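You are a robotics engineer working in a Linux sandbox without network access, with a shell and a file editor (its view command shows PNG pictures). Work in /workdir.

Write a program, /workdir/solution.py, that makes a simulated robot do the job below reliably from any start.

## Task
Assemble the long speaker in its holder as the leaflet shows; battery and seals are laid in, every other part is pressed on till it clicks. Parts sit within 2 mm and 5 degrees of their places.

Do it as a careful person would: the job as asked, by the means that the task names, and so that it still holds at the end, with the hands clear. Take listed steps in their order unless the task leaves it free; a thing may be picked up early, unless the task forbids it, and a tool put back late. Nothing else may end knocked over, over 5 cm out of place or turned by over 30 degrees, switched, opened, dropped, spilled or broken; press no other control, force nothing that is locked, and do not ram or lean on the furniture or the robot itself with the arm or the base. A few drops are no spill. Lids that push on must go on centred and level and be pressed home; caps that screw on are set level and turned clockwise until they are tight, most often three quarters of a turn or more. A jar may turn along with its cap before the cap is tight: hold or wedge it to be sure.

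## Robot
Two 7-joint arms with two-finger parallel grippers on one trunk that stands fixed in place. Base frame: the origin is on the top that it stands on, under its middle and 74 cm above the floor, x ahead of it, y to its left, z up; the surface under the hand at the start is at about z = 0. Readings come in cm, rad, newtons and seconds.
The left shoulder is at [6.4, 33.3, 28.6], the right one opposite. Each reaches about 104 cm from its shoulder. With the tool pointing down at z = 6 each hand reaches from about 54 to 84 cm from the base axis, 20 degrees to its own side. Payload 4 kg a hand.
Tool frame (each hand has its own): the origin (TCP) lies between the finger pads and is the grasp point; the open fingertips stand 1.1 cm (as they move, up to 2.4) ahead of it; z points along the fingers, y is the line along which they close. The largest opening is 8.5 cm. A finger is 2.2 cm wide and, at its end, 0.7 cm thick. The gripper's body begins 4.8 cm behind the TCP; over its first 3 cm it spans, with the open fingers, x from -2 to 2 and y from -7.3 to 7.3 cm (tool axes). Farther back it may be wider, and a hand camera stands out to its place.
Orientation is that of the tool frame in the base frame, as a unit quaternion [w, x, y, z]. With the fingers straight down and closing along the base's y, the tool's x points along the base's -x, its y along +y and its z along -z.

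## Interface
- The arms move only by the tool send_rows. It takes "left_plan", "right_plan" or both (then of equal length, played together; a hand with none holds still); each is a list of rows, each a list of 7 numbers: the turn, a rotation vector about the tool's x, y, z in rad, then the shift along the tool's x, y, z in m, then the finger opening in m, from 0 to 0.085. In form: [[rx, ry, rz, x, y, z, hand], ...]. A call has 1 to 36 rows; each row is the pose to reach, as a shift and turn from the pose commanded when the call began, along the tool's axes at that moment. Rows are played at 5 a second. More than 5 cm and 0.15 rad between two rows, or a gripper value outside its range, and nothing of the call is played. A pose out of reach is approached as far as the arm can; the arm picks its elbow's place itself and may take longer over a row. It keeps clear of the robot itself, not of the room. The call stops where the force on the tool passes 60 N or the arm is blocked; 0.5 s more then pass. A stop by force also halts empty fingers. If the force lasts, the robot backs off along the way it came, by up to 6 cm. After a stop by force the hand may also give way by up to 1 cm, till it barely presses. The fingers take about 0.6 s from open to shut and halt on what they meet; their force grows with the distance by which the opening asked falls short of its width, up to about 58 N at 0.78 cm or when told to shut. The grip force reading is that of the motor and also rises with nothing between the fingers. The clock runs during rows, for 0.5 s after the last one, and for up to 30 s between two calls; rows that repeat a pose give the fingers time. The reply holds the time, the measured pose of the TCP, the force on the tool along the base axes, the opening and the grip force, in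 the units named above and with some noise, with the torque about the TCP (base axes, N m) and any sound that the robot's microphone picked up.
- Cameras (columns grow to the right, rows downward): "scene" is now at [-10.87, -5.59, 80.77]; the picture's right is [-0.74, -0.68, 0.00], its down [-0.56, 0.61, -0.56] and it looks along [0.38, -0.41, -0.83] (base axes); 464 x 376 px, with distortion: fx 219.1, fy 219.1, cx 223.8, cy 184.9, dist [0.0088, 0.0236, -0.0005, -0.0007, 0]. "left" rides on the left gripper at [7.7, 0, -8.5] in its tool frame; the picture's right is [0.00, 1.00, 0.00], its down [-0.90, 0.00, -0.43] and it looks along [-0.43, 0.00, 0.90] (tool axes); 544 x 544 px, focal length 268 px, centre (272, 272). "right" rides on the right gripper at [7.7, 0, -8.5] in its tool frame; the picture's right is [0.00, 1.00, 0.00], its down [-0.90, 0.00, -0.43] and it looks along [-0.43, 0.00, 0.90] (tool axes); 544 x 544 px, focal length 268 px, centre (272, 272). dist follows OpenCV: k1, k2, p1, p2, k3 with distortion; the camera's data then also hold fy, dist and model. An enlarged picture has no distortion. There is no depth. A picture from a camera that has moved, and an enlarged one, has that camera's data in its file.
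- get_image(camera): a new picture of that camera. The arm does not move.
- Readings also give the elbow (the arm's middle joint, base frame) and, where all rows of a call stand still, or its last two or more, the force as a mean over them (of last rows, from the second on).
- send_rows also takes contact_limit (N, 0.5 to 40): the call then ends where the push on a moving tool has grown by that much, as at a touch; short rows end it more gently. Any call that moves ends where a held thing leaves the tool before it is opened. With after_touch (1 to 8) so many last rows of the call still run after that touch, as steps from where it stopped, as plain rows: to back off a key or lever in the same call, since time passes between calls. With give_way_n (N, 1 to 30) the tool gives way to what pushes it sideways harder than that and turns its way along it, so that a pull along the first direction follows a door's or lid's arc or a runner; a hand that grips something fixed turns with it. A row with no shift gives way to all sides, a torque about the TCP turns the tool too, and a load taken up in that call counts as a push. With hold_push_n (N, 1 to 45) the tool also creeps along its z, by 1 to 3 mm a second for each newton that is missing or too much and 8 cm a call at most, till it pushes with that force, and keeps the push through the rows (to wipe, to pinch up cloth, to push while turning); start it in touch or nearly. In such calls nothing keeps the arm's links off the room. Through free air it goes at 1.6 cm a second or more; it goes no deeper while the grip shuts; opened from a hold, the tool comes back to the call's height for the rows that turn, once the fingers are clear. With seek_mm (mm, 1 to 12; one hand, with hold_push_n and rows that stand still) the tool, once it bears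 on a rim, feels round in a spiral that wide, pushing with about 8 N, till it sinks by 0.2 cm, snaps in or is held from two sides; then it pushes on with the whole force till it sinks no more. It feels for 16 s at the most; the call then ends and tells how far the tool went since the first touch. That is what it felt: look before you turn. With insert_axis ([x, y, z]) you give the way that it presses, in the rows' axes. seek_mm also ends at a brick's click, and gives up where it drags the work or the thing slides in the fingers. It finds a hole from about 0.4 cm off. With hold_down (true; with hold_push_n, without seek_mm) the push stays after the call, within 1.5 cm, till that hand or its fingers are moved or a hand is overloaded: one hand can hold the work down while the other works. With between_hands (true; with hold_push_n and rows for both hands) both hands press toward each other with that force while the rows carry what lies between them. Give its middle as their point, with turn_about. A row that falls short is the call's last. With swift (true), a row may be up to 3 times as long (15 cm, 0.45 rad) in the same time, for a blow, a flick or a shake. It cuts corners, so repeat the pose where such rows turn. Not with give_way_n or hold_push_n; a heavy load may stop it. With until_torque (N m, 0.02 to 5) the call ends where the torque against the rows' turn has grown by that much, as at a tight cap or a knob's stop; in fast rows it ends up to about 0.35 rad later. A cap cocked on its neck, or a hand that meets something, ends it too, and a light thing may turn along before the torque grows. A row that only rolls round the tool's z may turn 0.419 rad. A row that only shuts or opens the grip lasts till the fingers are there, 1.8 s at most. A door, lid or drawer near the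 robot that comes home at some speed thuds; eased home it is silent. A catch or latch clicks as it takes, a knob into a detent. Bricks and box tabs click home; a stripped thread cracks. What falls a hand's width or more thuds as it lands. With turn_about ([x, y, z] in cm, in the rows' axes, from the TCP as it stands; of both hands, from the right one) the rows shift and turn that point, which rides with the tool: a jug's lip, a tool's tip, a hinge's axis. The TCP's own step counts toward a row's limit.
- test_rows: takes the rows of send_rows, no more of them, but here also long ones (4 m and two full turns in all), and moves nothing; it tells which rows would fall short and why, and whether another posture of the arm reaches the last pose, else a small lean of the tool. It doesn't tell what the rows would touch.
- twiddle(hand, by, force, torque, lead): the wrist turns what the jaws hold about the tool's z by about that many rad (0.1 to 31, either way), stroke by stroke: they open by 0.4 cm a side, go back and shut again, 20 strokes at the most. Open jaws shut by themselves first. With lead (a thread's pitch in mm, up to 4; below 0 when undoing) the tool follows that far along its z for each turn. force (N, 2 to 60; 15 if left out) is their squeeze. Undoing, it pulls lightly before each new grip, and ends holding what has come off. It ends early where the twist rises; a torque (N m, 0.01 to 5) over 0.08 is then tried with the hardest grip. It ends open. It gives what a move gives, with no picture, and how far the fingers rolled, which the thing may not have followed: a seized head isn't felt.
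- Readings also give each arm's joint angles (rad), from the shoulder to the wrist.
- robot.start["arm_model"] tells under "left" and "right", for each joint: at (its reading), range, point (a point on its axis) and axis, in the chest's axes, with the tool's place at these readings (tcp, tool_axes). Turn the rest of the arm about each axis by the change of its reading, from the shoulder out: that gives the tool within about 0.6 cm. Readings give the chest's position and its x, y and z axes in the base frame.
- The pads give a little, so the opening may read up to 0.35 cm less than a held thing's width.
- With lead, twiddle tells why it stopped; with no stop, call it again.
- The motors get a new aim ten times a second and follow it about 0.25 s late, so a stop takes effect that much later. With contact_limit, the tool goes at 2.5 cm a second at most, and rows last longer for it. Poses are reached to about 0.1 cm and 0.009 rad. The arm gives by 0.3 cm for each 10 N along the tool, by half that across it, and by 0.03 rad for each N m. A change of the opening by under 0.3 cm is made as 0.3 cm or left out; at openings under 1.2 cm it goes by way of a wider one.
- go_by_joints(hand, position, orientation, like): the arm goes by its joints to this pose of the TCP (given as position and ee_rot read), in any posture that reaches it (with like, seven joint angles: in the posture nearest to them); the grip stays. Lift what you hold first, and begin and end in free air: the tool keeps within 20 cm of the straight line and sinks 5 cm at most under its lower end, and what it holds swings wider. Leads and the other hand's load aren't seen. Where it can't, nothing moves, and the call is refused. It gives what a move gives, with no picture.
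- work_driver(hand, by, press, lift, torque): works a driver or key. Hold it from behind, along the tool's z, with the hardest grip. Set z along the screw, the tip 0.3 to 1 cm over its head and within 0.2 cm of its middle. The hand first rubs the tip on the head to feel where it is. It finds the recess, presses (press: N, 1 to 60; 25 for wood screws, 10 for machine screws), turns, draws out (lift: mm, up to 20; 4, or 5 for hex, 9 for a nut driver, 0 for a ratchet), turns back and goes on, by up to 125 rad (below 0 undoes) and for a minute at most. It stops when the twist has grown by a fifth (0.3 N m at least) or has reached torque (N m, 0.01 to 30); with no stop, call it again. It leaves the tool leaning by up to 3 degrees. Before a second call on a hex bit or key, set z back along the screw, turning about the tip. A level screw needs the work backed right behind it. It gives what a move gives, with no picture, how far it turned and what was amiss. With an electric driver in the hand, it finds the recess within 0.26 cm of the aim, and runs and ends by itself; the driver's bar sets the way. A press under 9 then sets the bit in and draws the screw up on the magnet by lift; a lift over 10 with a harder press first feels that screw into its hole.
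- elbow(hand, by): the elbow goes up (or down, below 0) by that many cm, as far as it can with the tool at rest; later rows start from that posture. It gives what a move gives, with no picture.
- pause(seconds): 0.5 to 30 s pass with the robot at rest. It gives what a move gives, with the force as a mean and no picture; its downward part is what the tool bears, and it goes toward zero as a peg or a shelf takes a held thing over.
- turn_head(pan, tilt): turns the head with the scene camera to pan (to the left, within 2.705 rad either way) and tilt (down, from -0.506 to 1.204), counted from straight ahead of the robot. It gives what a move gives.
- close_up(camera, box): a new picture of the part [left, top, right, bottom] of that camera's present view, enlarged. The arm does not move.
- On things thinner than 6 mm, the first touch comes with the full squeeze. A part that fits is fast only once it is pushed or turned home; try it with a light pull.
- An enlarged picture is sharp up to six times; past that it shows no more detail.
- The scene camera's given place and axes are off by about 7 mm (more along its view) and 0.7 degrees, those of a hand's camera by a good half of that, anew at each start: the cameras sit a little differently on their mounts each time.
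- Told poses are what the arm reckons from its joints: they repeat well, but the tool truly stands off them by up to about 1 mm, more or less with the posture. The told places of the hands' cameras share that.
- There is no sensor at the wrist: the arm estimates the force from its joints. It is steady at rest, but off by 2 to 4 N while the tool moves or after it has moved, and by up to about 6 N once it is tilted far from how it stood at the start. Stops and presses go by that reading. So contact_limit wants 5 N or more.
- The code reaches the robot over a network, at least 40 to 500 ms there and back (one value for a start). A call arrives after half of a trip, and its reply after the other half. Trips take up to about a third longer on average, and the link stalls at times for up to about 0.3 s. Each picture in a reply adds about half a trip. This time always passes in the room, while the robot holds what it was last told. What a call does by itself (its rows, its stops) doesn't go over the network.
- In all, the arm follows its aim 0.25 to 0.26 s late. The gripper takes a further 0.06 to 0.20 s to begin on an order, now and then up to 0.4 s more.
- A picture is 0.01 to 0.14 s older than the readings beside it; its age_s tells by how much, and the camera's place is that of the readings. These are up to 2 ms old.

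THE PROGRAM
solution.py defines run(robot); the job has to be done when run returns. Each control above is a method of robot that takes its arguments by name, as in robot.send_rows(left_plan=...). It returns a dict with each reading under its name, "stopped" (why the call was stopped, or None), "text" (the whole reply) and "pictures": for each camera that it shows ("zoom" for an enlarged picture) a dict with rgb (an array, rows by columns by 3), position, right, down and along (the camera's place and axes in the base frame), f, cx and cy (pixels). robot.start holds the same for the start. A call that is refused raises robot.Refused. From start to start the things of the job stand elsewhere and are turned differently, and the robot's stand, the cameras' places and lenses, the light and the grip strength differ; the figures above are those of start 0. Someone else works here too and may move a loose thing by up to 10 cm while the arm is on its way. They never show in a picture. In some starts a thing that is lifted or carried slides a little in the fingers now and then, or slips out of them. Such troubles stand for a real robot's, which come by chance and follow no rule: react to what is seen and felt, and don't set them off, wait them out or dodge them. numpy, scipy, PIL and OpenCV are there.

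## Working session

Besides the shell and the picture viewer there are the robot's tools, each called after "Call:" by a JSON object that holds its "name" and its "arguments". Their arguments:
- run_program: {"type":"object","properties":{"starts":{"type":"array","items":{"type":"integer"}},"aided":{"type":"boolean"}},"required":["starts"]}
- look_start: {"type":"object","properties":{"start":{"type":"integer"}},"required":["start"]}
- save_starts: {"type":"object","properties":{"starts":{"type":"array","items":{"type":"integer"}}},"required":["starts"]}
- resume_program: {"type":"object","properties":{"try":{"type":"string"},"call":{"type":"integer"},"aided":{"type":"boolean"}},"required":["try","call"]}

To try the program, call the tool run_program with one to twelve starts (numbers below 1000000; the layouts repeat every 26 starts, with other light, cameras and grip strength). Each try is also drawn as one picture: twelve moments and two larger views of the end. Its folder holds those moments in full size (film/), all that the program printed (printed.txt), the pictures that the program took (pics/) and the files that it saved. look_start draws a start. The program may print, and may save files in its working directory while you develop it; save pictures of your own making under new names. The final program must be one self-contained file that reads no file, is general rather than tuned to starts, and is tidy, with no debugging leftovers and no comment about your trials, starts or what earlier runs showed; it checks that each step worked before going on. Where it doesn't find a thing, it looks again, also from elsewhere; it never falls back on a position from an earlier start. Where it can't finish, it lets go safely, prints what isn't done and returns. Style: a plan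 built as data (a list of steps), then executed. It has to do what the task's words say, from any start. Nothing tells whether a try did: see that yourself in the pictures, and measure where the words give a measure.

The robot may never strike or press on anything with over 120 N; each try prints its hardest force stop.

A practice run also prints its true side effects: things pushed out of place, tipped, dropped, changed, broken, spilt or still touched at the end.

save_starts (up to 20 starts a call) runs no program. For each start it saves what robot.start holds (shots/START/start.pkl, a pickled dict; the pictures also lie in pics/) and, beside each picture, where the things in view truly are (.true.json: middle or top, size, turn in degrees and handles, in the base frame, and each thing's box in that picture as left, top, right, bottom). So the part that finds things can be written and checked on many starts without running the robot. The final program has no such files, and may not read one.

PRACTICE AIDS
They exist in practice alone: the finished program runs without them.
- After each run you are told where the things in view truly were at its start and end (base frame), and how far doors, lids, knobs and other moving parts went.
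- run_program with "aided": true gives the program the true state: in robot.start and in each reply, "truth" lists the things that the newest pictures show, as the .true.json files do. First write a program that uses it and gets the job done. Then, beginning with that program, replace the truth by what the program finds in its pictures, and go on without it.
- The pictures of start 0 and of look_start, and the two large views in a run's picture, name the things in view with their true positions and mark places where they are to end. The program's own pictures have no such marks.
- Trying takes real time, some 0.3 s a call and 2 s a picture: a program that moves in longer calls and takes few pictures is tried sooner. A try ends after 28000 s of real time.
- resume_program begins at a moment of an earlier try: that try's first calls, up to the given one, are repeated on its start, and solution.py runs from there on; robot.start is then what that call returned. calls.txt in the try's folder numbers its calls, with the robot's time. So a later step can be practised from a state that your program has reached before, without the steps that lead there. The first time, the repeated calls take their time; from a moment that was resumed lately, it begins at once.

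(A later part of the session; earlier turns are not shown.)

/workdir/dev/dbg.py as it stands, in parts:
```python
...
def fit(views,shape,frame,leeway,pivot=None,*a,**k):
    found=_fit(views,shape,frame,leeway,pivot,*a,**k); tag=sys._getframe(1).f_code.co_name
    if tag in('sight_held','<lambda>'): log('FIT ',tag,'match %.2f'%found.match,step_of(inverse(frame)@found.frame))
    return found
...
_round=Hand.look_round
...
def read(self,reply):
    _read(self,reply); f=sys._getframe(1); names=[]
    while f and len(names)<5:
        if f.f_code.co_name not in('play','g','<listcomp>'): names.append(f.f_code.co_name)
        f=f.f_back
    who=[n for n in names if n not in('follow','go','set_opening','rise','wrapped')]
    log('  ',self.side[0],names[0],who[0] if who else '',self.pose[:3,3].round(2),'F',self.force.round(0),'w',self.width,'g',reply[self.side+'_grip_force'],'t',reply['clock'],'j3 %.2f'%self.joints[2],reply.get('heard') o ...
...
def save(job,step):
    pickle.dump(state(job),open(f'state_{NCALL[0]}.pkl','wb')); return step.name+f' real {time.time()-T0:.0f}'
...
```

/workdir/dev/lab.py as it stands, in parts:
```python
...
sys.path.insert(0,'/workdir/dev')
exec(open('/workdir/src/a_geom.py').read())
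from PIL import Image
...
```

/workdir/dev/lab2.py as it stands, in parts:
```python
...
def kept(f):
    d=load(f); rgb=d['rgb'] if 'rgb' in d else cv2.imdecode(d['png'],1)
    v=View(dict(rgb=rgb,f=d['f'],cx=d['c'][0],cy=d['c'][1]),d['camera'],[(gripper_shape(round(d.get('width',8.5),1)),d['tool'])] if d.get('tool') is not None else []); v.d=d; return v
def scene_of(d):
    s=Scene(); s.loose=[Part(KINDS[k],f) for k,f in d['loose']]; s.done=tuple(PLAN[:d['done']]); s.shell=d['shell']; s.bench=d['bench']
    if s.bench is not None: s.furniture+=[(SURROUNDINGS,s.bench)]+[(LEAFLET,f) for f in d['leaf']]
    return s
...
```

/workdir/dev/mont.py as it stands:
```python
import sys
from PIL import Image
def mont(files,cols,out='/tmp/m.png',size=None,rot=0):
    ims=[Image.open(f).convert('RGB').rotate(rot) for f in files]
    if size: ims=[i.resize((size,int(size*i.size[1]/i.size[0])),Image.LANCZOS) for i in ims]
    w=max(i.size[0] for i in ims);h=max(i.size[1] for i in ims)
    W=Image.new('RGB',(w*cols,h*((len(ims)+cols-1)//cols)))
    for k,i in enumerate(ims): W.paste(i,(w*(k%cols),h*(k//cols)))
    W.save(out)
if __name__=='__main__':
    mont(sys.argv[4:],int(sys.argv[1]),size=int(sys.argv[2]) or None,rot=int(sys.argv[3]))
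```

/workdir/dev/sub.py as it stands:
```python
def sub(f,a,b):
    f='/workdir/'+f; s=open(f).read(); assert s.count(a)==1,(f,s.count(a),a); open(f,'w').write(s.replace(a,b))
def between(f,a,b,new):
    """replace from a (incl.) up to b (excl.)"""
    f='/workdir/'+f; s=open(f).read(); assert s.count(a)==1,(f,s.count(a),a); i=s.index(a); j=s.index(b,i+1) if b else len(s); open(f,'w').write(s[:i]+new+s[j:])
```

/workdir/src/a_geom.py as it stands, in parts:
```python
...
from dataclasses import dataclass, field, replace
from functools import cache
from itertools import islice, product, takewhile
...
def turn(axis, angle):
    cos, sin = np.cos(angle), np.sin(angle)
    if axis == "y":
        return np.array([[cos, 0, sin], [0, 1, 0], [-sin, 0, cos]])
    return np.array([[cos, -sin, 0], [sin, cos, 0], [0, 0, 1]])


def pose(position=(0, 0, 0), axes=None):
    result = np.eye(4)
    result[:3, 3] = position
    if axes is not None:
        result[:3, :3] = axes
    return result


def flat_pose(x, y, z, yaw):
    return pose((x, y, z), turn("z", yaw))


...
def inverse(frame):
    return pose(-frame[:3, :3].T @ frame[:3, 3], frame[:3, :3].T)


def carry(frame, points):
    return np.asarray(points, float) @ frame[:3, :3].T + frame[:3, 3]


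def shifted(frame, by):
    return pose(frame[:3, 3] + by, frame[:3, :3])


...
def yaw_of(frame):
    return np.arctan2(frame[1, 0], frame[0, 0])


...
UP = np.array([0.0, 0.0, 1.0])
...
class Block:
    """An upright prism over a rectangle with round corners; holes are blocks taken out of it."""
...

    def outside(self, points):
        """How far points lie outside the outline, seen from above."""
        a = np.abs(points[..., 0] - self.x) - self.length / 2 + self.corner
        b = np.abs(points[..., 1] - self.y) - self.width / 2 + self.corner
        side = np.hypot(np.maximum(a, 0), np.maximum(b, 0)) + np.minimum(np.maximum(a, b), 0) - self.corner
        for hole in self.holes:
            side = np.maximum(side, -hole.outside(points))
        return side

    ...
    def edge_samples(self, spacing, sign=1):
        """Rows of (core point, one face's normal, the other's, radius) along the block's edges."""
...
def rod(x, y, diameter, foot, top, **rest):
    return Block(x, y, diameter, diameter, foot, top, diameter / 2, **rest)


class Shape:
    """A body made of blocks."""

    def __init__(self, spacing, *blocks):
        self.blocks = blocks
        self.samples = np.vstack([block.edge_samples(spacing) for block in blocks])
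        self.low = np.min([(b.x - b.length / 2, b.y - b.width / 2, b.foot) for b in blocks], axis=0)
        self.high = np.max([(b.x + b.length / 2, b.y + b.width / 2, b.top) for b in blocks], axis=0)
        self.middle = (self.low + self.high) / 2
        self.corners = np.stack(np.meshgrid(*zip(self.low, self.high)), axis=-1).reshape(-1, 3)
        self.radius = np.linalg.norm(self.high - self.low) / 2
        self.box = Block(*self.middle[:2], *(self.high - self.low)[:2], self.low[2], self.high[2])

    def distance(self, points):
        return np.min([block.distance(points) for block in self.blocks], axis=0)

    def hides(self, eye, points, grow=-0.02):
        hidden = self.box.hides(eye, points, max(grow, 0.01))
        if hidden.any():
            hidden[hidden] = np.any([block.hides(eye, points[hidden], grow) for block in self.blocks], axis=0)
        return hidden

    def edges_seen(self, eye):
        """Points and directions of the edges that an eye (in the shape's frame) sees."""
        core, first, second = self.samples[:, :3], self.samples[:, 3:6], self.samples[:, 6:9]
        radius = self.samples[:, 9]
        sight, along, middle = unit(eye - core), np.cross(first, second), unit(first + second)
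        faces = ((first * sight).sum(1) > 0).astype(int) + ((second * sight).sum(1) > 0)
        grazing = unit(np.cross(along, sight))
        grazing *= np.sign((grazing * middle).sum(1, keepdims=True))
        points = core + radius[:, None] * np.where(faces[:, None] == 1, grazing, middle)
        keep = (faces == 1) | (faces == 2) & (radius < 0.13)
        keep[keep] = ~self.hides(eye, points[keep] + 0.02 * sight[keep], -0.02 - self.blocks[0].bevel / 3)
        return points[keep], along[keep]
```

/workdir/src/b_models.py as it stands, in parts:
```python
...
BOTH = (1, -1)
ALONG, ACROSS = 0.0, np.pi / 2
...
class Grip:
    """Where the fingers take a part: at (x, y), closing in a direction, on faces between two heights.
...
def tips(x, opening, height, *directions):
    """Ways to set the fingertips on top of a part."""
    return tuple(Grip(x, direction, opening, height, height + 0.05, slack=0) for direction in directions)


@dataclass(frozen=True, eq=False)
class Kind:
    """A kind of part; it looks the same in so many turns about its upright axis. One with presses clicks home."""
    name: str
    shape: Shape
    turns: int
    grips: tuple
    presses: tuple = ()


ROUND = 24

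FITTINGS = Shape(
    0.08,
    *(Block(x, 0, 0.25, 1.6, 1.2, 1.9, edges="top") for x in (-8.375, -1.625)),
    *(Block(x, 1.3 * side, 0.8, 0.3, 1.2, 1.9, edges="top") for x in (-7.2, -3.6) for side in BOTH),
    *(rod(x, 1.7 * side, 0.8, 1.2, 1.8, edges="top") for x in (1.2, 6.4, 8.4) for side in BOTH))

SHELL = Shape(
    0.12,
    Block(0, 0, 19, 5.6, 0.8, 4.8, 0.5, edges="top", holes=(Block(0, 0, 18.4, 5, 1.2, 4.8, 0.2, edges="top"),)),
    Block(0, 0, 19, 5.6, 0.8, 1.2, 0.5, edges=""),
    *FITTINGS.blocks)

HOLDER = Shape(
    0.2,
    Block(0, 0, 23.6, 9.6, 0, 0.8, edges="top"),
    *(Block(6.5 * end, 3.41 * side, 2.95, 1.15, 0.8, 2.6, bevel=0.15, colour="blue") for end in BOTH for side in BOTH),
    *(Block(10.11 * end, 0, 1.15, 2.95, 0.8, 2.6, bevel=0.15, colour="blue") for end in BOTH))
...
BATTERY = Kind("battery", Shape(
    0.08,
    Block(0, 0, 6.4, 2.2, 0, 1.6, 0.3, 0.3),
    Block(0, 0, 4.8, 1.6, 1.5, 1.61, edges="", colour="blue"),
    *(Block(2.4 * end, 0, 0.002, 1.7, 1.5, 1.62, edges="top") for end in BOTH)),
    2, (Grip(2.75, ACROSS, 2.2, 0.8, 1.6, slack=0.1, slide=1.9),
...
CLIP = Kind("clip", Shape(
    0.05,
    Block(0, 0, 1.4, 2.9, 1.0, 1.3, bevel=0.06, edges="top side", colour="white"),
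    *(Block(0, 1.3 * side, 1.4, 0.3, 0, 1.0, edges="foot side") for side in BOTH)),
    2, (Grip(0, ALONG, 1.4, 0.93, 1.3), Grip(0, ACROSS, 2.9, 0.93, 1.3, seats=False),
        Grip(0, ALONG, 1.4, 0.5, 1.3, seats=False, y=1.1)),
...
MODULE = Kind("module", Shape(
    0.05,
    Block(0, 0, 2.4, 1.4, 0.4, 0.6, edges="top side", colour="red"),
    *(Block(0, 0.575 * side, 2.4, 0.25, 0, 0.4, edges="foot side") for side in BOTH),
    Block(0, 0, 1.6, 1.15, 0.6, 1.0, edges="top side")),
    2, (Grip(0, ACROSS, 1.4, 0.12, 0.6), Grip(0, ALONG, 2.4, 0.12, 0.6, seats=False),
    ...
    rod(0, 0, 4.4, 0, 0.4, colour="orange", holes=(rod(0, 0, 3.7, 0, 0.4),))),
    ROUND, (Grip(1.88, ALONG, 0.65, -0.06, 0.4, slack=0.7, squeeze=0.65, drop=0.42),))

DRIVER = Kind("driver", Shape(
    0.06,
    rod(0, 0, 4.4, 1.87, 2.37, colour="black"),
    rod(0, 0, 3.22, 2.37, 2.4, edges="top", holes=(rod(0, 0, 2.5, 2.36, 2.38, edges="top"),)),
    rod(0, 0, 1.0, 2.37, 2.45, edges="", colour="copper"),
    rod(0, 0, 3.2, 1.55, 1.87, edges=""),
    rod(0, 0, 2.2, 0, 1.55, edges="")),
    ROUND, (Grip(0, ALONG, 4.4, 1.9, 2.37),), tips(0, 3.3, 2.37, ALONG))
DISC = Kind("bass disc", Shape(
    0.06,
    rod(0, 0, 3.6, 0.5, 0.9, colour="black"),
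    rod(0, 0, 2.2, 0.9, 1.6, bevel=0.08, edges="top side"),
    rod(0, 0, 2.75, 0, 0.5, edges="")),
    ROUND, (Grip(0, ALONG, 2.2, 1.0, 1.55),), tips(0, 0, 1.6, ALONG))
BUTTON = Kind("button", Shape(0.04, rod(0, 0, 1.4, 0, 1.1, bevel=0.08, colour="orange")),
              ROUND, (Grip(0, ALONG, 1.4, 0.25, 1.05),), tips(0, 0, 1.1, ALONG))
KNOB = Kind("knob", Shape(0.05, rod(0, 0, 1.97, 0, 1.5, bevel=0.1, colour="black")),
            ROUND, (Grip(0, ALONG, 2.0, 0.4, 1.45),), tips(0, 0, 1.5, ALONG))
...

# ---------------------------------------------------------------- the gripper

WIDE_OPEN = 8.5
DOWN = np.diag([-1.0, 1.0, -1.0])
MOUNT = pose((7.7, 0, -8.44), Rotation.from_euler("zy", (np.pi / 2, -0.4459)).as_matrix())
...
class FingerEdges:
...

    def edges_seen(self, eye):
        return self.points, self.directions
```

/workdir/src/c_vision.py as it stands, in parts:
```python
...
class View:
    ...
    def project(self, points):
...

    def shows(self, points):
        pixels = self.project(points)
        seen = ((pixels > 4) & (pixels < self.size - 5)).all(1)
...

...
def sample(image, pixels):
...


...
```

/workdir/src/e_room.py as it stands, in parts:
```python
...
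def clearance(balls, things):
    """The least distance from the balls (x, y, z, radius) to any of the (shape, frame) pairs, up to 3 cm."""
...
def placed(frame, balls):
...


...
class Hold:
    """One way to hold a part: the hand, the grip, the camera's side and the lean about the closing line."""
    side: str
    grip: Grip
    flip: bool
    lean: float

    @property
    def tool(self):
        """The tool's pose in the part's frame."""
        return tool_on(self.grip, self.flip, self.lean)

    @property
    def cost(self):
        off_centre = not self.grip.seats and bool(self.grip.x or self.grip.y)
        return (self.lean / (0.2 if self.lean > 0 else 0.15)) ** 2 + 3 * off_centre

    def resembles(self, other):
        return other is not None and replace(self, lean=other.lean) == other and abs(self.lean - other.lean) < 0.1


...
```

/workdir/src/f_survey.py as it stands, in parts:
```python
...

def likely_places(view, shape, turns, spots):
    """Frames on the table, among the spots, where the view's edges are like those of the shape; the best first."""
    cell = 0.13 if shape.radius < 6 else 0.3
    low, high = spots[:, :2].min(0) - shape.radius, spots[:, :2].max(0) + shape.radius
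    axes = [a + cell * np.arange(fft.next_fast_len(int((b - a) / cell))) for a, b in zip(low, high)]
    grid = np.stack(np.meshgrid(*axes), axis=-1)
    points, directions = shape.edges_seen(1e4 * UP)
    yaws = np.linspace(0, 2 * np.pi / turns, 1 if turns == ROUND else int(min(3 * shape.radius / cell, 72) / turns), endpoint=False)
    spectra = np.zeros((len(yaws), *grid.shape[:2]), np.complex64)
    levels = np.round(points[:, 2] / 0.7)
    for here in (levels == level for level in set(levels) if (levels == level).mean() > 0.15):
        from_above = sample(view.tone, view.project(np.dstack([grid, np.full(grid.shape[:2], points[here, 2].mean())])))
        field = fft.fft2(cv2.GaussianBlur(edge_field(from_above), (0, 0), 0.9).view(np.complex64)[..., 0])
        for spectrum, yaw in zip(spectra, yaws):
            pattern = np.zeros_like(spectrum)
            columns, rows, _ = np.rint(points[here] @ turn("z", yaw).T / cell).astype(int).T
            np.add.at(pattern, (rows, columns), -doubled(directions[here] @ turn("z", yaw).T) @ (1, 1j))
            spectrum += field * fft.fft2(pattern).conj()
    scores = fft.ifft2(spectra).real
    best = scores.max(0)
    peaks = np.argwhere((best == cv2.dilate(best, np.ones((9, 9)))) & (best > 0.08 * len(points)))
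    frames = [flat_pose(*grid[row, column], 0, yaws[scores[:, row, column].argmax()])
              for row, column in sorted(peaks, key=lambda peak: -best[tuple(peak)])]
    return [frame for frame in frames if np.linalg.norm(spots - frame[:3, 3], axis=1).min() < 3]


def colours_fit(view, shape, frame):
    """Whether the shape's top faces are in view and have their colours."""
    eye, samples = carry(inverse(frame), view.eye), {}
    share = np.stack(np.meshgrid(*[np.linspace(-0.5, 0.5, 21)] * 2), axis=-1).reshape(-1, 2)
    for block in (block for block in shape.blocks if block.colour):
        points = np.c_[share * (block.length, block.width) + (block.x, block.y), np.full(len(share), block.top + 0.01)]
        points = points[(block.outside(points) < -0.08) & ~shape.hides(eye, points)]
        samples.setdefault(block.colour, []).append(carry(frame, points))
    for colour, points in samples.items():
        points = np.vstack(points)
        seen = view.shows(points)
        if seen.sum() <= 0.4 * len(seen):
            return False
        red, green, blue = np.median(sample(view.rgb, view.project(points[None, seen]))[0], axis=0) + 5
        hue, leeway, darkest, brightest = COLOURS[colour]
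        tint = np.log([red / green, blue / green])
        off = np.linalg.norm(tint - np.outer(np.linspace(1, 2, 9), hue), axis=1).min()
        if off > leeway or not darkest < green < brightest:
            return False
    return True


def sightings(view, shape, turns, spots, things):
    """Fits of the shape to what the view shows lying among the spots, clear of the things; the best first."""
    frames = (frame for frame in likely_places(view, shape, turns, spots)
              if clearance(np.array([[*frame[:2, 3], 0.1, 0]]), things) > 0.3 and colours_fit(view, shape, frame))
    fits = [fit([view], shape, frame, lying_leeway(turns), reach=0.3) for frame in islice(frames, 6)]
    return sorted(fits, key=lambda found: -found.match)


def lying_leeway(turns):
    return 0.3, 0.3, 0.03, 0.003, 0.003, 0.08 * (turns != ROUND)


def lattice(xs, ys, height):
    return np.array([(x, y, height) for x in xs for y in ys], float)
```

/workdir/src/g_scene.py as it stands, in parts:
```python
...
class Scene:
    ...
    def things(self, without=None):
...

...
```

View /workdir/runs/037_start30/film.png

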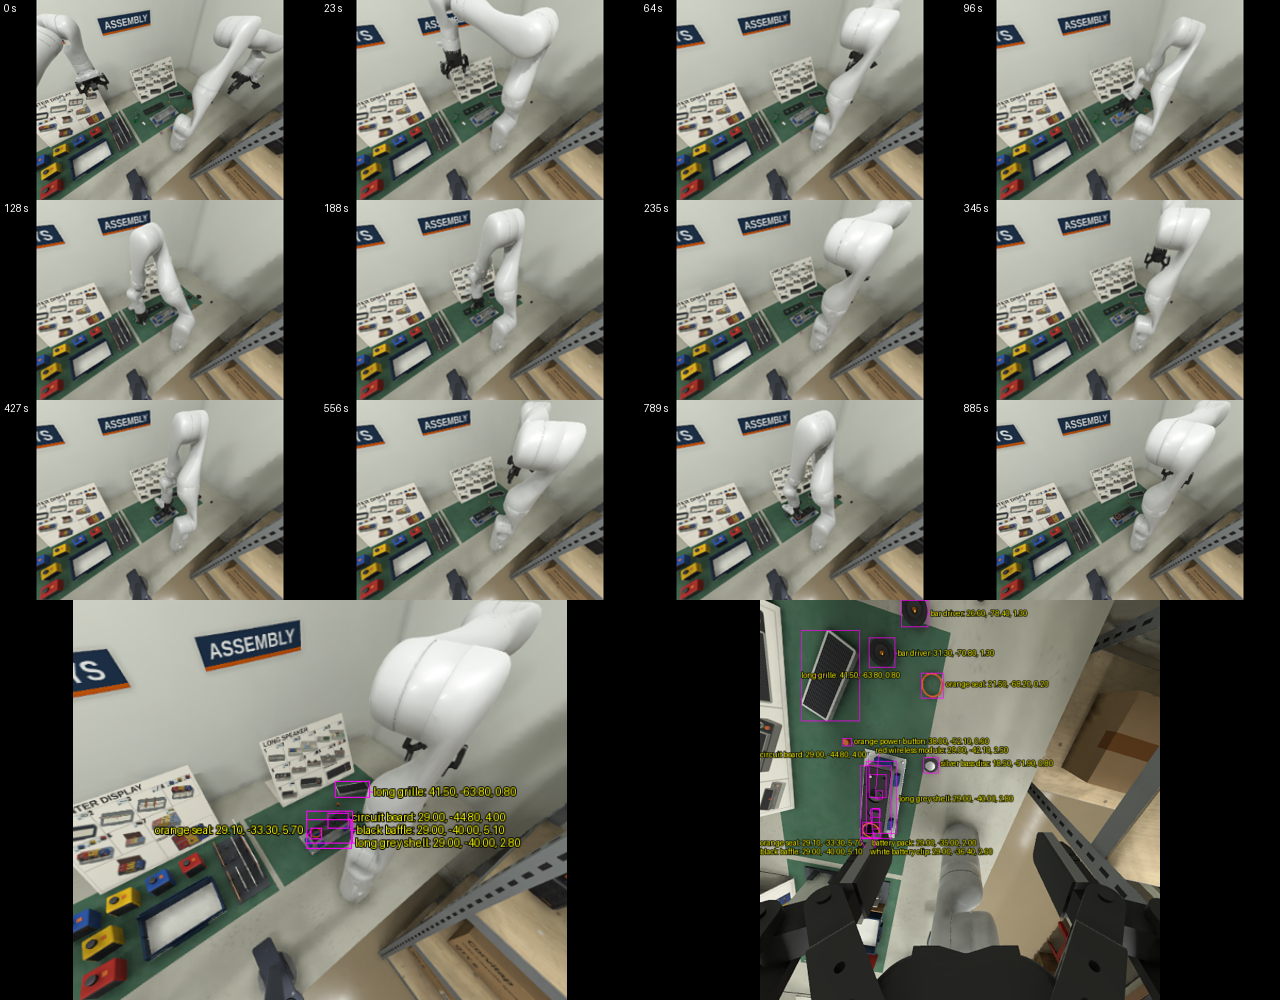

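```bash
cd /workdir && cp -r src /tmp/src_before_tumble && cd dev && python - <<'E'
from sub import *
# ---- shapes with a lie
between('src/a_geom.py','class Shape:','    def edges_seen(self, eye):','''class Shape:
    """A body made of blocks; lie is the pose of their frame in the body's."""

    def __init__(self, spacing, *blocks, lie=np.eye(4)):
        self.spacing, self.blocks, self.lie, self.back = spacing, blocks, lie, inverse(lie)
        self.samples = np.vstack([block.edge_samples(spacing) for block in blocks])
        self.samples[:, :9] = (self.samples[:, :9].reshape(-1, 3) @ lie[:3, :3].T).reshape(-1, 9)
        self.samples[:, :3] += lie[:3, 3]
        self.low, self.high = np.min([b.bounds(lie)[0] for b in blocks], 0), np.max([b.bounds(lie)[1] for b in blocks], 0)
        self.middle = (self.low + self.high) / 2
        self.corners = np.stack(np.meshgrid(*zip(self.low, self.high)), axis=-1).reshape(-1, 3)
        self.radius = np.linalg.norm(self.high - self.low) / 2
        self.box = Block(*self.middle[:2], *(self.high - self.low)[:2], self.low[2], self.high[2])

    def turned(self, axes):
        """The same body as it lies when turned so, with its middle over the origin."""
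        trial = Shape(self.spacing, *self.blocks, lie=pose(axes=axes) @ self.lie)
        return Shape(self.spacing, *self.blocks, lie=shifted(trial.lie, -np.r_[trial.middle[:2], trial.low[2]]))

    def distance(self, points):
        points = carry(self.back, points)
        return np.min([block.distance(points) for block in self.blocks], axis=0)

    def hides(self, eye, points, grow=-0.02):
        hidden = self.box.hides(eye, points, max(grow, 0.01))
        if hidden.any():
            eye, points = carry(self.back, eye), carry(self.back, points[hidden])
            hidden[hidden] = np.any([block.hides(eye, points, grow) for block in self.blocks], axis=0)
        return hidden

    @cached_property
    def paint(self):
        """For each colour, points just over the top of its blocks."""
        share, paint = np.stack(np.meshgrid(*[np.linspace(-0.5, 0.5, 21)] * 3), axis=-1).reshape(-1, 3), {}
        for block in (block for block in self.blocks if block.colour):
            points = block.middle + share * (block.length, block.width, block.top - block.foot)
            points = carry(self.lie, points[block.outside(points) < -0.08])
            top = at_top = points[points[:, 2] > points[:, 2].max() - 0.01]
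            top[:, 2] = block.bounds(self.lie)[1][2] + 0.01
            paint[block.colour] = np.vstack([top, *paint.get(block.colour, ())])
        return paint

''')
sub('src/a_geom.py',"top = at_top = points","top = points")
sub('src/a_geom.py',"from functools import cache","from functools import cache, cached_property")
sub('src/a_geom.py','''    def outside(self, points):
''','''    @property
    def middle(self):
        return np.array([self.x, self.y, (self.foot + self.top) / 2])

    def bounds(self, frame):
        """The lowest and the highest coordinates of the block when its frame is this one."""
        core = np.array([self.length / 2 - self.corner, self.width / 2 - self.corner, (self.top - self.foot) / 2])
        half = np.abs(frame[:3, :3]) @ core + self.corner * np.linalg.norm(frame[:3, :2], axis=1)
        return carry(frame, self.middle) - half, carry(frame, self.middle) + half

    def outside(self, points):
''')
# ---- models
between('src/b_models.py','@dataclass(frozen=True, eq=False)\nclass Kind:','ROUND = 24','''@dataclass(frozen=True, eq=False)
class Kind:
    """A kind of part; it looks the same in so many turns about its upright axis.

    One that has toppled is righted by turning it back about its y axis, held in a grip that seats.
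    """
    name: str
    shape: Shape
    turns: int
    grips: tuple
    presses: tuple = ()
    toppled: float = 0.0


def toppled(kind, axis, degrees, turns, lows, centre=None, righting=90):
    """The kind as it lies when it has turned about its own x or y axis; lows are heights at which to grip it."""
    shape = kind.shape.turned(turn("y", np.radians(degrees)) @ turn("z", np.pi / 2 * (axis == "x")))
    length, width, top = shape.high - shape.low
    if centre:
        grips = [Grip(carry(shape.lie, centre * UP)[0], ACROSS, width, low, low + 1.5) for low in lows]
    else:
        grips = [grip for low in lows for grip in (
            *(Grip(x, ACROSS, width, low, top) for x in (0, -0.6, 0.6)),
            *(Grip(0, ALONG, length, low, top, seats=False, y=side * (width / 2 - 0.5)) for side in BOTH))]
    return Kind(kind.name, shape, turns, tuple(grips), toppled=np.radians(righting))


''')
sub('src/b_models.py','''    Block(0, 0, 6.4, 2.2, 0, 1.6, 0.3, 0.3),
    Block(0, 0, 4.8, 1.6, 1.5, 1.61, edges="", colour="blue"),
''','''    Block(0, 0, 6.4, 2.2, 0, 1.6, 0.3, 0.3, colour="blue"),
    *(Block(2.4 * end, 0, 0.002, 2.22, 0.3, 1.3, edges="side") for end in BOTH),
''')
sub('src/b_models.py','''    *(Block(0, 1.3 * side, 1.4, 0.3, 0, 1.0, edges="foot side") for side in BOTH)),
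''','''    Block(0, 0, 1.4, 2.3, 1.0, 1.2, edges="foot"),
    *(Block(0, 1.3 * side, 1.4, 0.3, 0, 1.0, edges="foot side") for side in BOTH)),
''')
sub('src/b_models.py','''    *(Block(0, 0.575 * side, 2.4, 0.25, 0, 0.4, edges="foot side") for side in BOTH),
''','''    Block(0, 0, 2.4, 0.9, 0.4, 0.5, edges="foot"),
    *(Block(0, 0.575 * side, 2.4, 0.25, 0, 0.4, edges="foot side") for side in BOTH),
''')
sub('src/b_models.py','rod(0, 0, 2.2, 0, 1.55, edges="")','rod(0, 0, 2.2, 0, 1.55, edges="foot")')
sub('src/b_models.py',"squeeze=0.65, drop=0.42),))","squeeze=0.65, drop=0.42),), tips(0, 3.4, 0.4, ALONG))")
sub('src/b_models.py','''

# ---------------------------------------------------------------- the gripper
''','''
TOPPLED = (toppled(BATTERY, "x", 90, 2, (0.8,)),
           toppled(CLIP, "y", 90, 1, (0.15, 0.8)), toppled(CLIP, "y", 180, 2, (0.15, 0.8)), toppled(CLIP, "x", 90, 1, (1.7,)),
           toppled(MODULE, "x", 90, 1, (0.15, 0.8)), toppled(MODULE, "x", 180, 2, (0.15,)), toppled(MODULE, "y", 90, 1, (1.2,)),
           toppled(DRIVER, "y", 59.5, 1, (1.0,), 2.1, 60), toppled(DRIVER, "y", 180, ROUND, (0.12,), 2.1, 100),
           toppled(DISC, "y", 180, ROUND, (0.3,), 0.7, 115),
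           toppled(BUTTON, "y", 90, 1, (0.15,), 0.55), toppled(KNOB, "y", 90, 1, (0.2,), 0.75))


def lies_of(kind):
    """The kind upright and in the other ways in which it can lie."""
    return kind, *(other for other in TOPPLED if other.name == kind.name)


# ---------------------------------------------------------------- the gripper
''')
# ---- survey
between('src/f_survey.py','def likely_places','    points, directions = shape.edges_seen(1e4','''def likely_places(view, shape, turns, spots):
    """Frames among the spots, at their height, where the view's edges are like those of the shape; the best first."""
    cell, level = 0.13 if shape.radius < 6 else 0.3, spots[0, 2]
    low, high = spots[:, :2].min(0) - shape.radius - 1, spots[:, :2].max(0) + shape.radius + 1
    axes = [a + cell * np.arange(fft.next_fast_len(int((b - a) / cell))) for a, b in zip(low, high)]
    grid = np.stack(np.meshgrid(*axes), axis=-1)
''')
between('src/f_survey.py','    levels = np.round(points','        field = fft','''    layers = np.round(points[:, 2] / 0.7)
    for here in (layers == layer for layer in set(layers) if (layers == layer).mean() > 0.15):
        heights = np.full(grid.shape[:2], level + points[here, 2].mean())
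        from_above = sample(view.tone, view.project(np.dstack([grid, heights])))
''')
sub('src/f_survey.py',"flat_pose(*grid[row, column], 0, yaws","flat_pose(*grid[row, column], level, yaws")
between('src/f_survey.py','    eye, samples = carry(inverse(frame), view.eye), {}','        seen = view.shows(points)','''    eye = carry(inverse(frame), view.eye)
    for colour, points in shape.paint.items():
        points = carry(frame, points[~shape.hides(eye, points)])
''')
between('src/f_survey.py','def sightings(','def lattice','''def sightings(view, shape, turns, spots, things):
    """Fits of the shape to what the view shows lying among the spots, clear of the things; the best first."""
    frames = (frame for frame in likely_places(view, shape, turns, spots)
              if clearance(placed(frame, np.array([[0, 0, 0.6, 0]])), things) > 0.3 and colours_fit(view, shape, frame))
    fits = [fit([view], shape, frame, lying_leeway(turns, frame), reach=0.3) for frame in islice(frames, 6)]
    return sorted(fits, key=lambda found: -found.match)


def lying_leeway(turns, frame):
    """How far a thing may be from where it seems to lie; off the table it may also lean."""
    height, lean = (0.4, 0.1) if frame[2, 3] > 0.4 else (0.03, 0.003)
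    return 0.3, 0.3, height, lean, lean, 0.08 * (turns != ROUND)


''')
E
cat > t16.py <<'E'
exec(open('/workdir/dev/lab2.py').read())
# tumbled clip in overview pictures
for f,at in (('035_start27/075',None),('037_start29/037',(18.1,-25.8)),('037_start32/031',(19.6,-9.5)),('037_start32/033',(19.6,-9.5)),('037_start32/035',(19.6,-9.5))):
    v=kept(f'/workdir/runs/{f}_round.pkl'); sc=scene_of(v.d['state']); sc.loose=[p for p in sc.loose if p.kind is not CLIP]
    v.hiders=v.hiders[:1]+sc.things()
    print(f,at)
    table=carry(sc.bench,lattice(range(-30,58,3),range(-33,41,3),0)); deck=carry(sc.shell,lattice(range(-10,11,2),(-3.6,-1.2,1.2,3.6),1.3))
    for k in lies_of(CLIP):
      for spots in (table,deck):
        t=time.time(); r=sightings(v,k.shape,k.turns,spots[v.shows(spots+.5*UP)],sc.things())
        print('  ',k.shape.high.round(1),spots[0,2].round(1),' '.join('%.2f@%.1f,%.1f,%.1f/%d'%(x.match,*x.frame[:3,3],np.degrees(yaw_of(x.frame))) for x in r[:4]),'%.1fs'%(time.time()-t))
E
python t16.py
```

```text
035_start27/075 None
   [0.7 1.4 1.3] 0.0 0.34@18.9,-27.4,0.0/81 0.24@25.5,-10.9,-0.0/91 0.20@-6.3,-28.2,0.0/12 0.16@-4.7,-28.3,-0.0/0 0.5s
   [0.7 1.4 1.3] 1.3 0.45@33.0,-36.6,1.2/0 0.42@33.0,-28.9,1.3/0 0.31@25.4,-29.1,1.3/1 0.27@32.4,-35.8,0.6/83 0.3s
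   [0.6 1.4 1.4] 0.0 0.30@19.0,-27.4,-0.0/82 0.22@-5.9,-28.3,0.0/0 0.19@22.0,-11.0,0.0/-89 0.15@25.9,-13.0,-0.0/-90 0.5s
   [0.6 1.4 1.4] 1.3 0.45@30.7,-39.3,1.4/0 0.31@26.0,-28.2,1.5/90 0.28@32.3,-28.4,1.3/94 0.23@25.3,-29.0,1.3/-179 0.4s
   [0.7 1.4 1.3] 0.0 0.52@18.9,-27.7,0.0/80 0.20@19.4,-25.2,-0.0/174 0.19@-6.1,-28.3,0.0/1 0.10@-4.1,-28.4,-0.0/108 0.7s
   [0.7 1.4 1.3] 1.3 0.46@32.6,-36.5,0.7/90 0.40@32.6,-40.5,0.8/89 0.37@32.4,-28.6,1.2/90 0.36@25.6,-28.6,1.3/88 0.4s
   [0.6 0.7 2.9] 0.0 0.29@20.6,-15.7,0.0/-8 0.20@20.7,-10.7,-0.0/-1 0.17@20.6,-28.1,0.0/10 0.14@20.7,-29.5,-0.0/0 0.7s
   [0.6 0.7 2.9] 1.3 0.40@31.1,-35.3,1.0/2 0.40@31.0,-36.0,0.9/0 0.33@30.7,-39.6,1.3/0 0.27@27.3,-39.5,1.2/-9 0.5s
037_start29/037 (18.1, -25.8)
   [0.7 1.4 1.3] 0.0 0.51@18.2,-26.0,0.0/45 0.21@15.9,-76.7,0.0/17 0.20@40.4,-76.7,-0.0/90 0.19@23.1,-76.7,-0.0/92 0.8s
   [0.7 1.4 1.3] 1.3 0.51@26.5,-29.7,1.3/0 0.49@25.1,-36.5,1.4/179 0.46@32.9,-29.6,1.6/-1 0.45@25.5,-50.1,1.1/89 0.3s
   [0.6 1.4 1.4] 0.0 0.55@18.2,-26.0,0.0/44 0.27@53.6,-15.0,0.0/0 0.24@19.8,-28.6,-0.0/0 0.23@52.8,-11.2,-0.0/-89 1.0s
   [0.6 1.4 1.4] 1.3 0.50@25.0,-49.4,1.4/-179 0.48@32.7,-28.7,1.2/89 0.46@27.0,-33.1,1.4/179 0.37@28.6,-39.4,1.3/178 0.3s
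   [0.7 1.4 1.3] 0.0 0.55@18.0,-26.2,0.0/44 0.32@16.3,-76.6,-0.0/109 0.21@55.7,-19.5,0.0/-2 0.18@19.4,-74.9,0.0/117 0.9s
   [0.7 1.4 1.3] 1.3 0.53@25.5,-49.6,1.3/90 0.51@25.5,-44.4,0.9/90 0.49@25.5,-36.4,0.9/89 0.45@25.6,-28.9,1.5/89 0.4s
   [0.6 0.7 2.9] 0.0 0.38@18.5,-26.3,0.0/44 0.29@54.0,-10.9,-0.0/-178 0.28@36.3,-60.2,0.0/5 0.26@50.7,-40.9,-0.0/176 1.2s
   [0.6 0.7 2.9] 1.3 0.65@27.0,-32.8,1.2/179 0.42@27.0,-45.1,1.5/-178 0.41@27.0,-38.9,1.4/-179 0.41@27.0,-40.0,1.5/179 0.4s
037_start32/031 (19.6, -9.5)
   [0.7 1.4 1.3] 0.0 0.26@-16.3,-11.6,-0.0/0 0.22@9.1,-0.8,-0.0/88 0.18@26.9,-47.8,-0.0/0 0.18@-16.3,-4.3,-0.0/178 0.9s
   [0.7 1.4 1.3] 1.3 0.49@15.5,-19.7,1.5/0 0.47@22.8,-20.7,1.4/91 0.42@22.5,0.6,1.7/90 0.41@19.9,-10.8,1.2/98 0.3s
   [0.6 1.4 1.4] 0.0 0.27@22.4,2.2,-0.0/-90 0.25@12.0,-45.6,-0.0/-90 0.24@17.0,2.2,-0.0/-90 0.24@20.2,2.2,-0.0/-89 1.1s
   [0.6 1.4 1.4] 1.3 0.70@19.7,-9.6,1.3/-70 0.51@20.2,-10.4,1.3/108 0.47@23.6,-19.9,1.4/2 0.46@23.6,-0.8,1.4/-1 0.4s
   [0.7 1.4 1.3] 0.0 0.28@9.4,-2.8,0.0/-1 0.21@13.0,-0.5,0.0/90 0.19@27.3,-48.2,0.0/89 0.17@13.0,-2.3,0.0/89 1.0s
   [0.7 1.4 1.3] 1.3 0.63@22.7,-1.5,1.3/90 0.62@19.4,-9.7,0.9/107 0.60@22.7,-19.0,1.2/90 0.58@22.7,-14.2,1.3/89 0.4s
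   [0.6 0.7 2.9] 0.0 0.58@-16.4,-2.4,0.0/-96 0.50@6.6,-20.6,0.0/-51 0.49@5.1,-21.3,-0.0/-55 0.38@45.1,-15.9,-0.0/162 1.1s
   [0.6 0.7 2.9] 1.3 0.54@16.0,-1.4,1.3/177 0.54@20.2,-9.4,1.4/-74 0.47@20.3,-5.5,0.9/2 0.41@20.9,-7.5,1.2/6 0.3s
037_start32/033 (19.6, -9.5)
   [0.7 1.4 1.3] 0.0 0.27@-16.3,-11.5,-0.0/0 0.25@9.1,-0.7,-0.0/88 0.19@-16.3,-4.2,-0.0/178 0.15@12.1,-69.7,-0.0/89 0.8s
   [0.7 1.4 1.3] 1.3 0.60@20.1,-10.9,1.3/108 0.53@22.4,-20.5,1.4/89 0.53@19.9,-9.3,1.3/89 0.48@15.6,-19.7,1.4/0 0.3s
   [0.6 1.4 1.4] 0.0 0.29@13.8,-3.8,-0.0/0 0.27@22.4,2.2,-0.0/-90 0.24@18.8,2.2,-0.0/-90 0.24@20.2,2.2,-0.0/-90 1.4s
   [0.6 1.4 1.4] 1.3 0.70@19.7,-9.6,1.3/-71 0.57@22.7,-20.7,1.3/-90 0.51@20.0,-10.5,1.2/108 0.44@23.2,-0.1,1.2/0 0.4s
   [0.7 1.4 1.3] 0.0 0.28@9.4,-3.0,-0.0/0 0.19@27.6,-48.1,0.0/89 0.18@12.9,-1.4,0.0/84 0.18@13.0,-3.1,0.0/85 0.9s
   [0.7 1.4 1.3] 1.3 0.69@19.4,-9.7,0.8/108 0.62@22.7,-1.4,1.4/90 0.61@22.7,-19.0,1.2/89 0.55@22.7,-14.3,1.2/89 0.3s
   [0.6 0.7 2.9] 0.0 0.58@-16.7,-2.2,0.0/-85 0.57@5.3,-21.5,0.0/-57 0.50@6.6,-20.6,0.0/-57 0.37@44.9,-25.6,-0.0/-178 1.2s
   [0.6 0.7 2.9] 1.3 0.69@20.2,-9.4,1.3/-75 0.57@16.0,-1.4,1.3/177 0.46@20.7,-5.6,1.2/1 0.41@20.3,-4.1,1.1/-2 0.4s
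037_start32/035 (19.6, -9.5)
   [0.7 1.4 1.3] 0.0 0.27@-16.3,-4.9,-0.0/0 0.25@16.3,17.3,-0.0/5 0.21@9.1,-0.5,-0.0/85 0.17@-16.5,11.8,0.0/172 0.9s
   [0.7 1.4 1.3] 1.3 0.68@19.7,-9.7,1.3/107 0.62@15.4,-6.4,1.3/0 0.56@22.5,0.9,1.3/89 0.52@22.7,-20.5,1.3/89 0.5s
   [0.6 1.4 1.4] 0.0 0.29@16.7,2.3,0.0/-90 0.28@19.5,2.3,0.0/-89 0.28@13.8,0.4,-0.0/0 0.27@13.8,-1.0,0.0/0 1.0s
   [0.6 1.4 1.4] 1.3 0.62@19.6,-9.7,1.0/-70 0.54@18.6,-9.5,1.4/-163 0.47@22.8,-20.5,1.1/-90 0.31@15.6,1.2,1.2/82 0.4s
   [0.7 1.4 1.3] 0.0 0.28@-15.8,-4.6,-0.0/2 0.23@15.3,17.2,-0.0/171 0.18@17.3,3.1,-0.0/3 0.17@13.0,-2.6,0.0/89 0.7s
   [0.7 1.4 1.3] 1.3 0.58@19.6,-9.7,1.1/109 0.55@22.7,-1.4,1.1/89 0.51@22.7,-14.3,1.0/89 0.50@23.2,0.1,1.2/0 0.3s
   [0.6 0.7 2.9] 0.0 0.78@-16.1,-2.6,-0.0/-103 0.59@4.6,-21.4,-0.0/-144 0.26@-15.8,-3.7,-0.0/87 0.25@1.7,-8.2,-0.0/-146 0.9s
   [0.6 0.7 2.9] 1.3 0.67@20.3,-9.4,1.4/-74 0.45@23.4,-1.7,1.3/-133 0.39@23.2,1.0,1.2/2 0.34@23.3,-0.5,1.3/0 0.4s
```

```bash
cd /workdir/dev && cat > t17.py <<'E'
exec(open('/workdir/dev/lab2.py').read())
fs=[]
for f,at in (('035_start27/075',(18.9,-27.7,.7)),('037_start29/037',(18.1,-25.8,.7)),('037_start29/042',(18.1,-25.8,.7)),('037_start32/031',(19.6,-9.5,1.9)),('037_start32/033',(19.6,-9.5,1.9)),('037_start32/035',(19.6,-9.5,1.9))):
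    v=kept(f'/workdir/runs/{f}_round.pkl'); u=v.project(np.array([at]))[0].astype(int); r=70 if at[2]>1 else 45
    Image.fromarray(v.rgb).crop((u[0]-r,u[1]-r,u[0]+r,u[1]+r)).resize((500,500),Image.BICUBIC).save(f'/tmp/c{len(fs)}.png'); fs.append(f'/tmp/c{len(fs)}.png'); print(v.eye)
mont(fs,3)
E
python t17.py; ls ../runs/037_start32/03*
```

```text
[ 33.547 -18.653  29.079]
[ 27.203 -19.048  46.406]
[  8.298 -58.039  46.446]
[27.597 -5.741 46.374]
[27.587 -5.7   46.384]
[25.238 -3.745 46.344]
../runs/037_start32/030_sight_shell_shell.jpg
../runs/037_start32/030_sight_shell_shell.pkl
../runs/037_start32/031_round.jpg
../runs/037_start32/031_round.pkl
../runs/037_start32/032_take_clip.jpg
../runs/037_start32/032_take_clip.pkl
../runs/037_start32/033_round.jpg
../runs/037_start32/033_round.pkl
../runs/037_start32/034_round.jpg
../runs/037_start32/034_round.pkl
../runs/037_start32/035_round.jpg
../runs/037_start32/035_round.pkl
../runs/037_start32/036_round.jpg
../runs/037_start32/036_round.pkl
../runs/037_start32/037_round.jpg
../runs/037_start32/037_round.pkl
../runs/037_start32/038_round.jpg
../runs/037_start32/038_round.pkl
```

View /tmp/m.png

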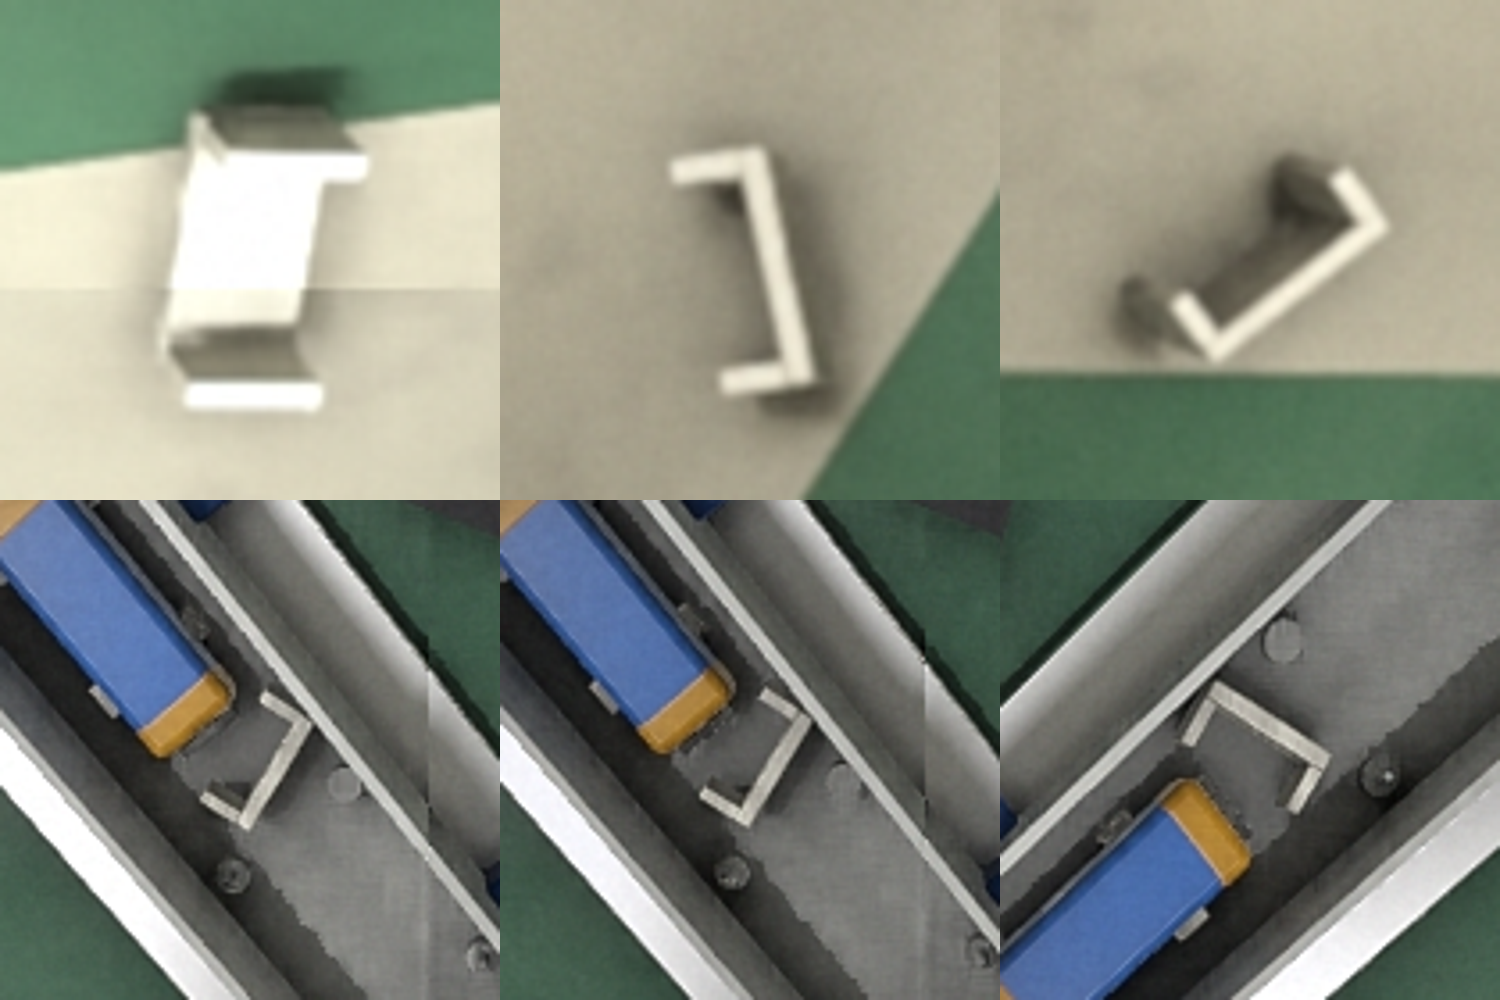

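```bash
cd /workdir && sed -n '76,94p' runs/037_start32/log.txt | cut -c1-170; sed -n '52,70p' runs/037_start32/calls.txt | tr '\n' ';'
```

```text
[52]    r follow swing [18.94 -9.83 11.42] F [-1.  1. -0.] w 3.96 g 0.0 t 112.1 j3 0.20  
[53]    r swing_to swing_to [23.11  4.97 12.43] F [-1. -0. -0.] w 3.96 g 0.1 t 116.8 j3 -0.02  
[54]    r follow swing [23.13  4.98  7.9 ] F [-0.  1. -0.] w 3.96 g 0.0 t 118.2 j3 -0.02  
[55] FIND 027_take_clip match 0.74 [ 0.043  0.049 -0.009 -0.002  0.001  0.001] at [22.99  5.15 -0.01] 62
[56]    r follow take [23.05  5.13  4.35] F [-1.  0. -0.] w 2.04 g 0.0 t 121.6 j3 -0.01  
[57]    r follow take [23.1   5.12  3.5 ] F [-1.  1. -0.] w 2.04 g 0.1 t 123.2 j3 0.01  
[58]    r set_opening take [23.09  5.11  3.55] F [-2.  0.  2.] w 1.41 g 20.1 t 124.8 j3 0.01  
[59] FIT  sight_held match 0.65 [ 0.016  0.029 -0.004 -0.007 -0.005 -0.007]
[59] FIND 028_sight_held_clip match 0.81 [ 0.047 -0.091 -0.153 -0.035 -0.022  0.001] at [23.09  5.15 -0.15] 62
[60]    r follow take [23.09  5.1   4.98] F [-1.  1. -1.] w 1.41 g 19.6 t 127.1 j3 0.00  
[61]    r follow glide [20.46 -2.18 11.05] F [-1.  1. -1.] w 1.41 g 20.0 t 132.6 j3 -0.58  
[62]    r follow glide [18.83 -6.61  9.5 ] F [-0.  1. -0.] w 1.41 g 19.5 t 136.2 j3 -0.94  
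[63] FIT  sight_held match 0.71 [ 0.015 -0.03  -0.031  0.042 -0.019  0.012]
[63] FIND 029_sight_held_clip match 0.71 [ 0.017 -0.049 -0.06   0.039 -0.019  0.013] at [18.97 -6.61  5.93] -89
[64] FIND 030_sight_shell_shell match 0.75 [-0.005 -0.059 -0.114  0.001  0.001 -0.001] at [ 19.01 -10.12  -0.11] -90
[64] LOWER [19.   -6.58  5.35]
[65]    r follow lower [19.01 -6.58  9.5 ] F [-0.  1.  0.] w 1.41 g 19.1 t 139.3 j3 -0.90  
[66]    r follow lower [18.99 -6.58  9.26] F [-0.  1. -0.] w 0.84 g 0.2 t 140.1 j3 -0.89  stopped in row 1 (right hand): the held thing left the tool
[66] TROUBLE it is not between the fingers
52 112.1 s send_rows;53 116.8 s go_by_joints;54 118.2 s send_rows;55 118.5 s close_up;56 121.6 s send_rows;57 123.2 s send_rows;58 124.8 s send_rows;59 125.2 s close_up;60 127.1 s send_rows;61 132.6 s send_rows;62 136.2 s send_rows;63 136.6 s close_up;64 137.4 s close_up;65 139.3 s send_rows;66 140.1 s send_rows;67 141.5 s send_rows;68 144.3 s send_rows;69 149.3 s send_rows;70 152.9 s go_by_joints;
```

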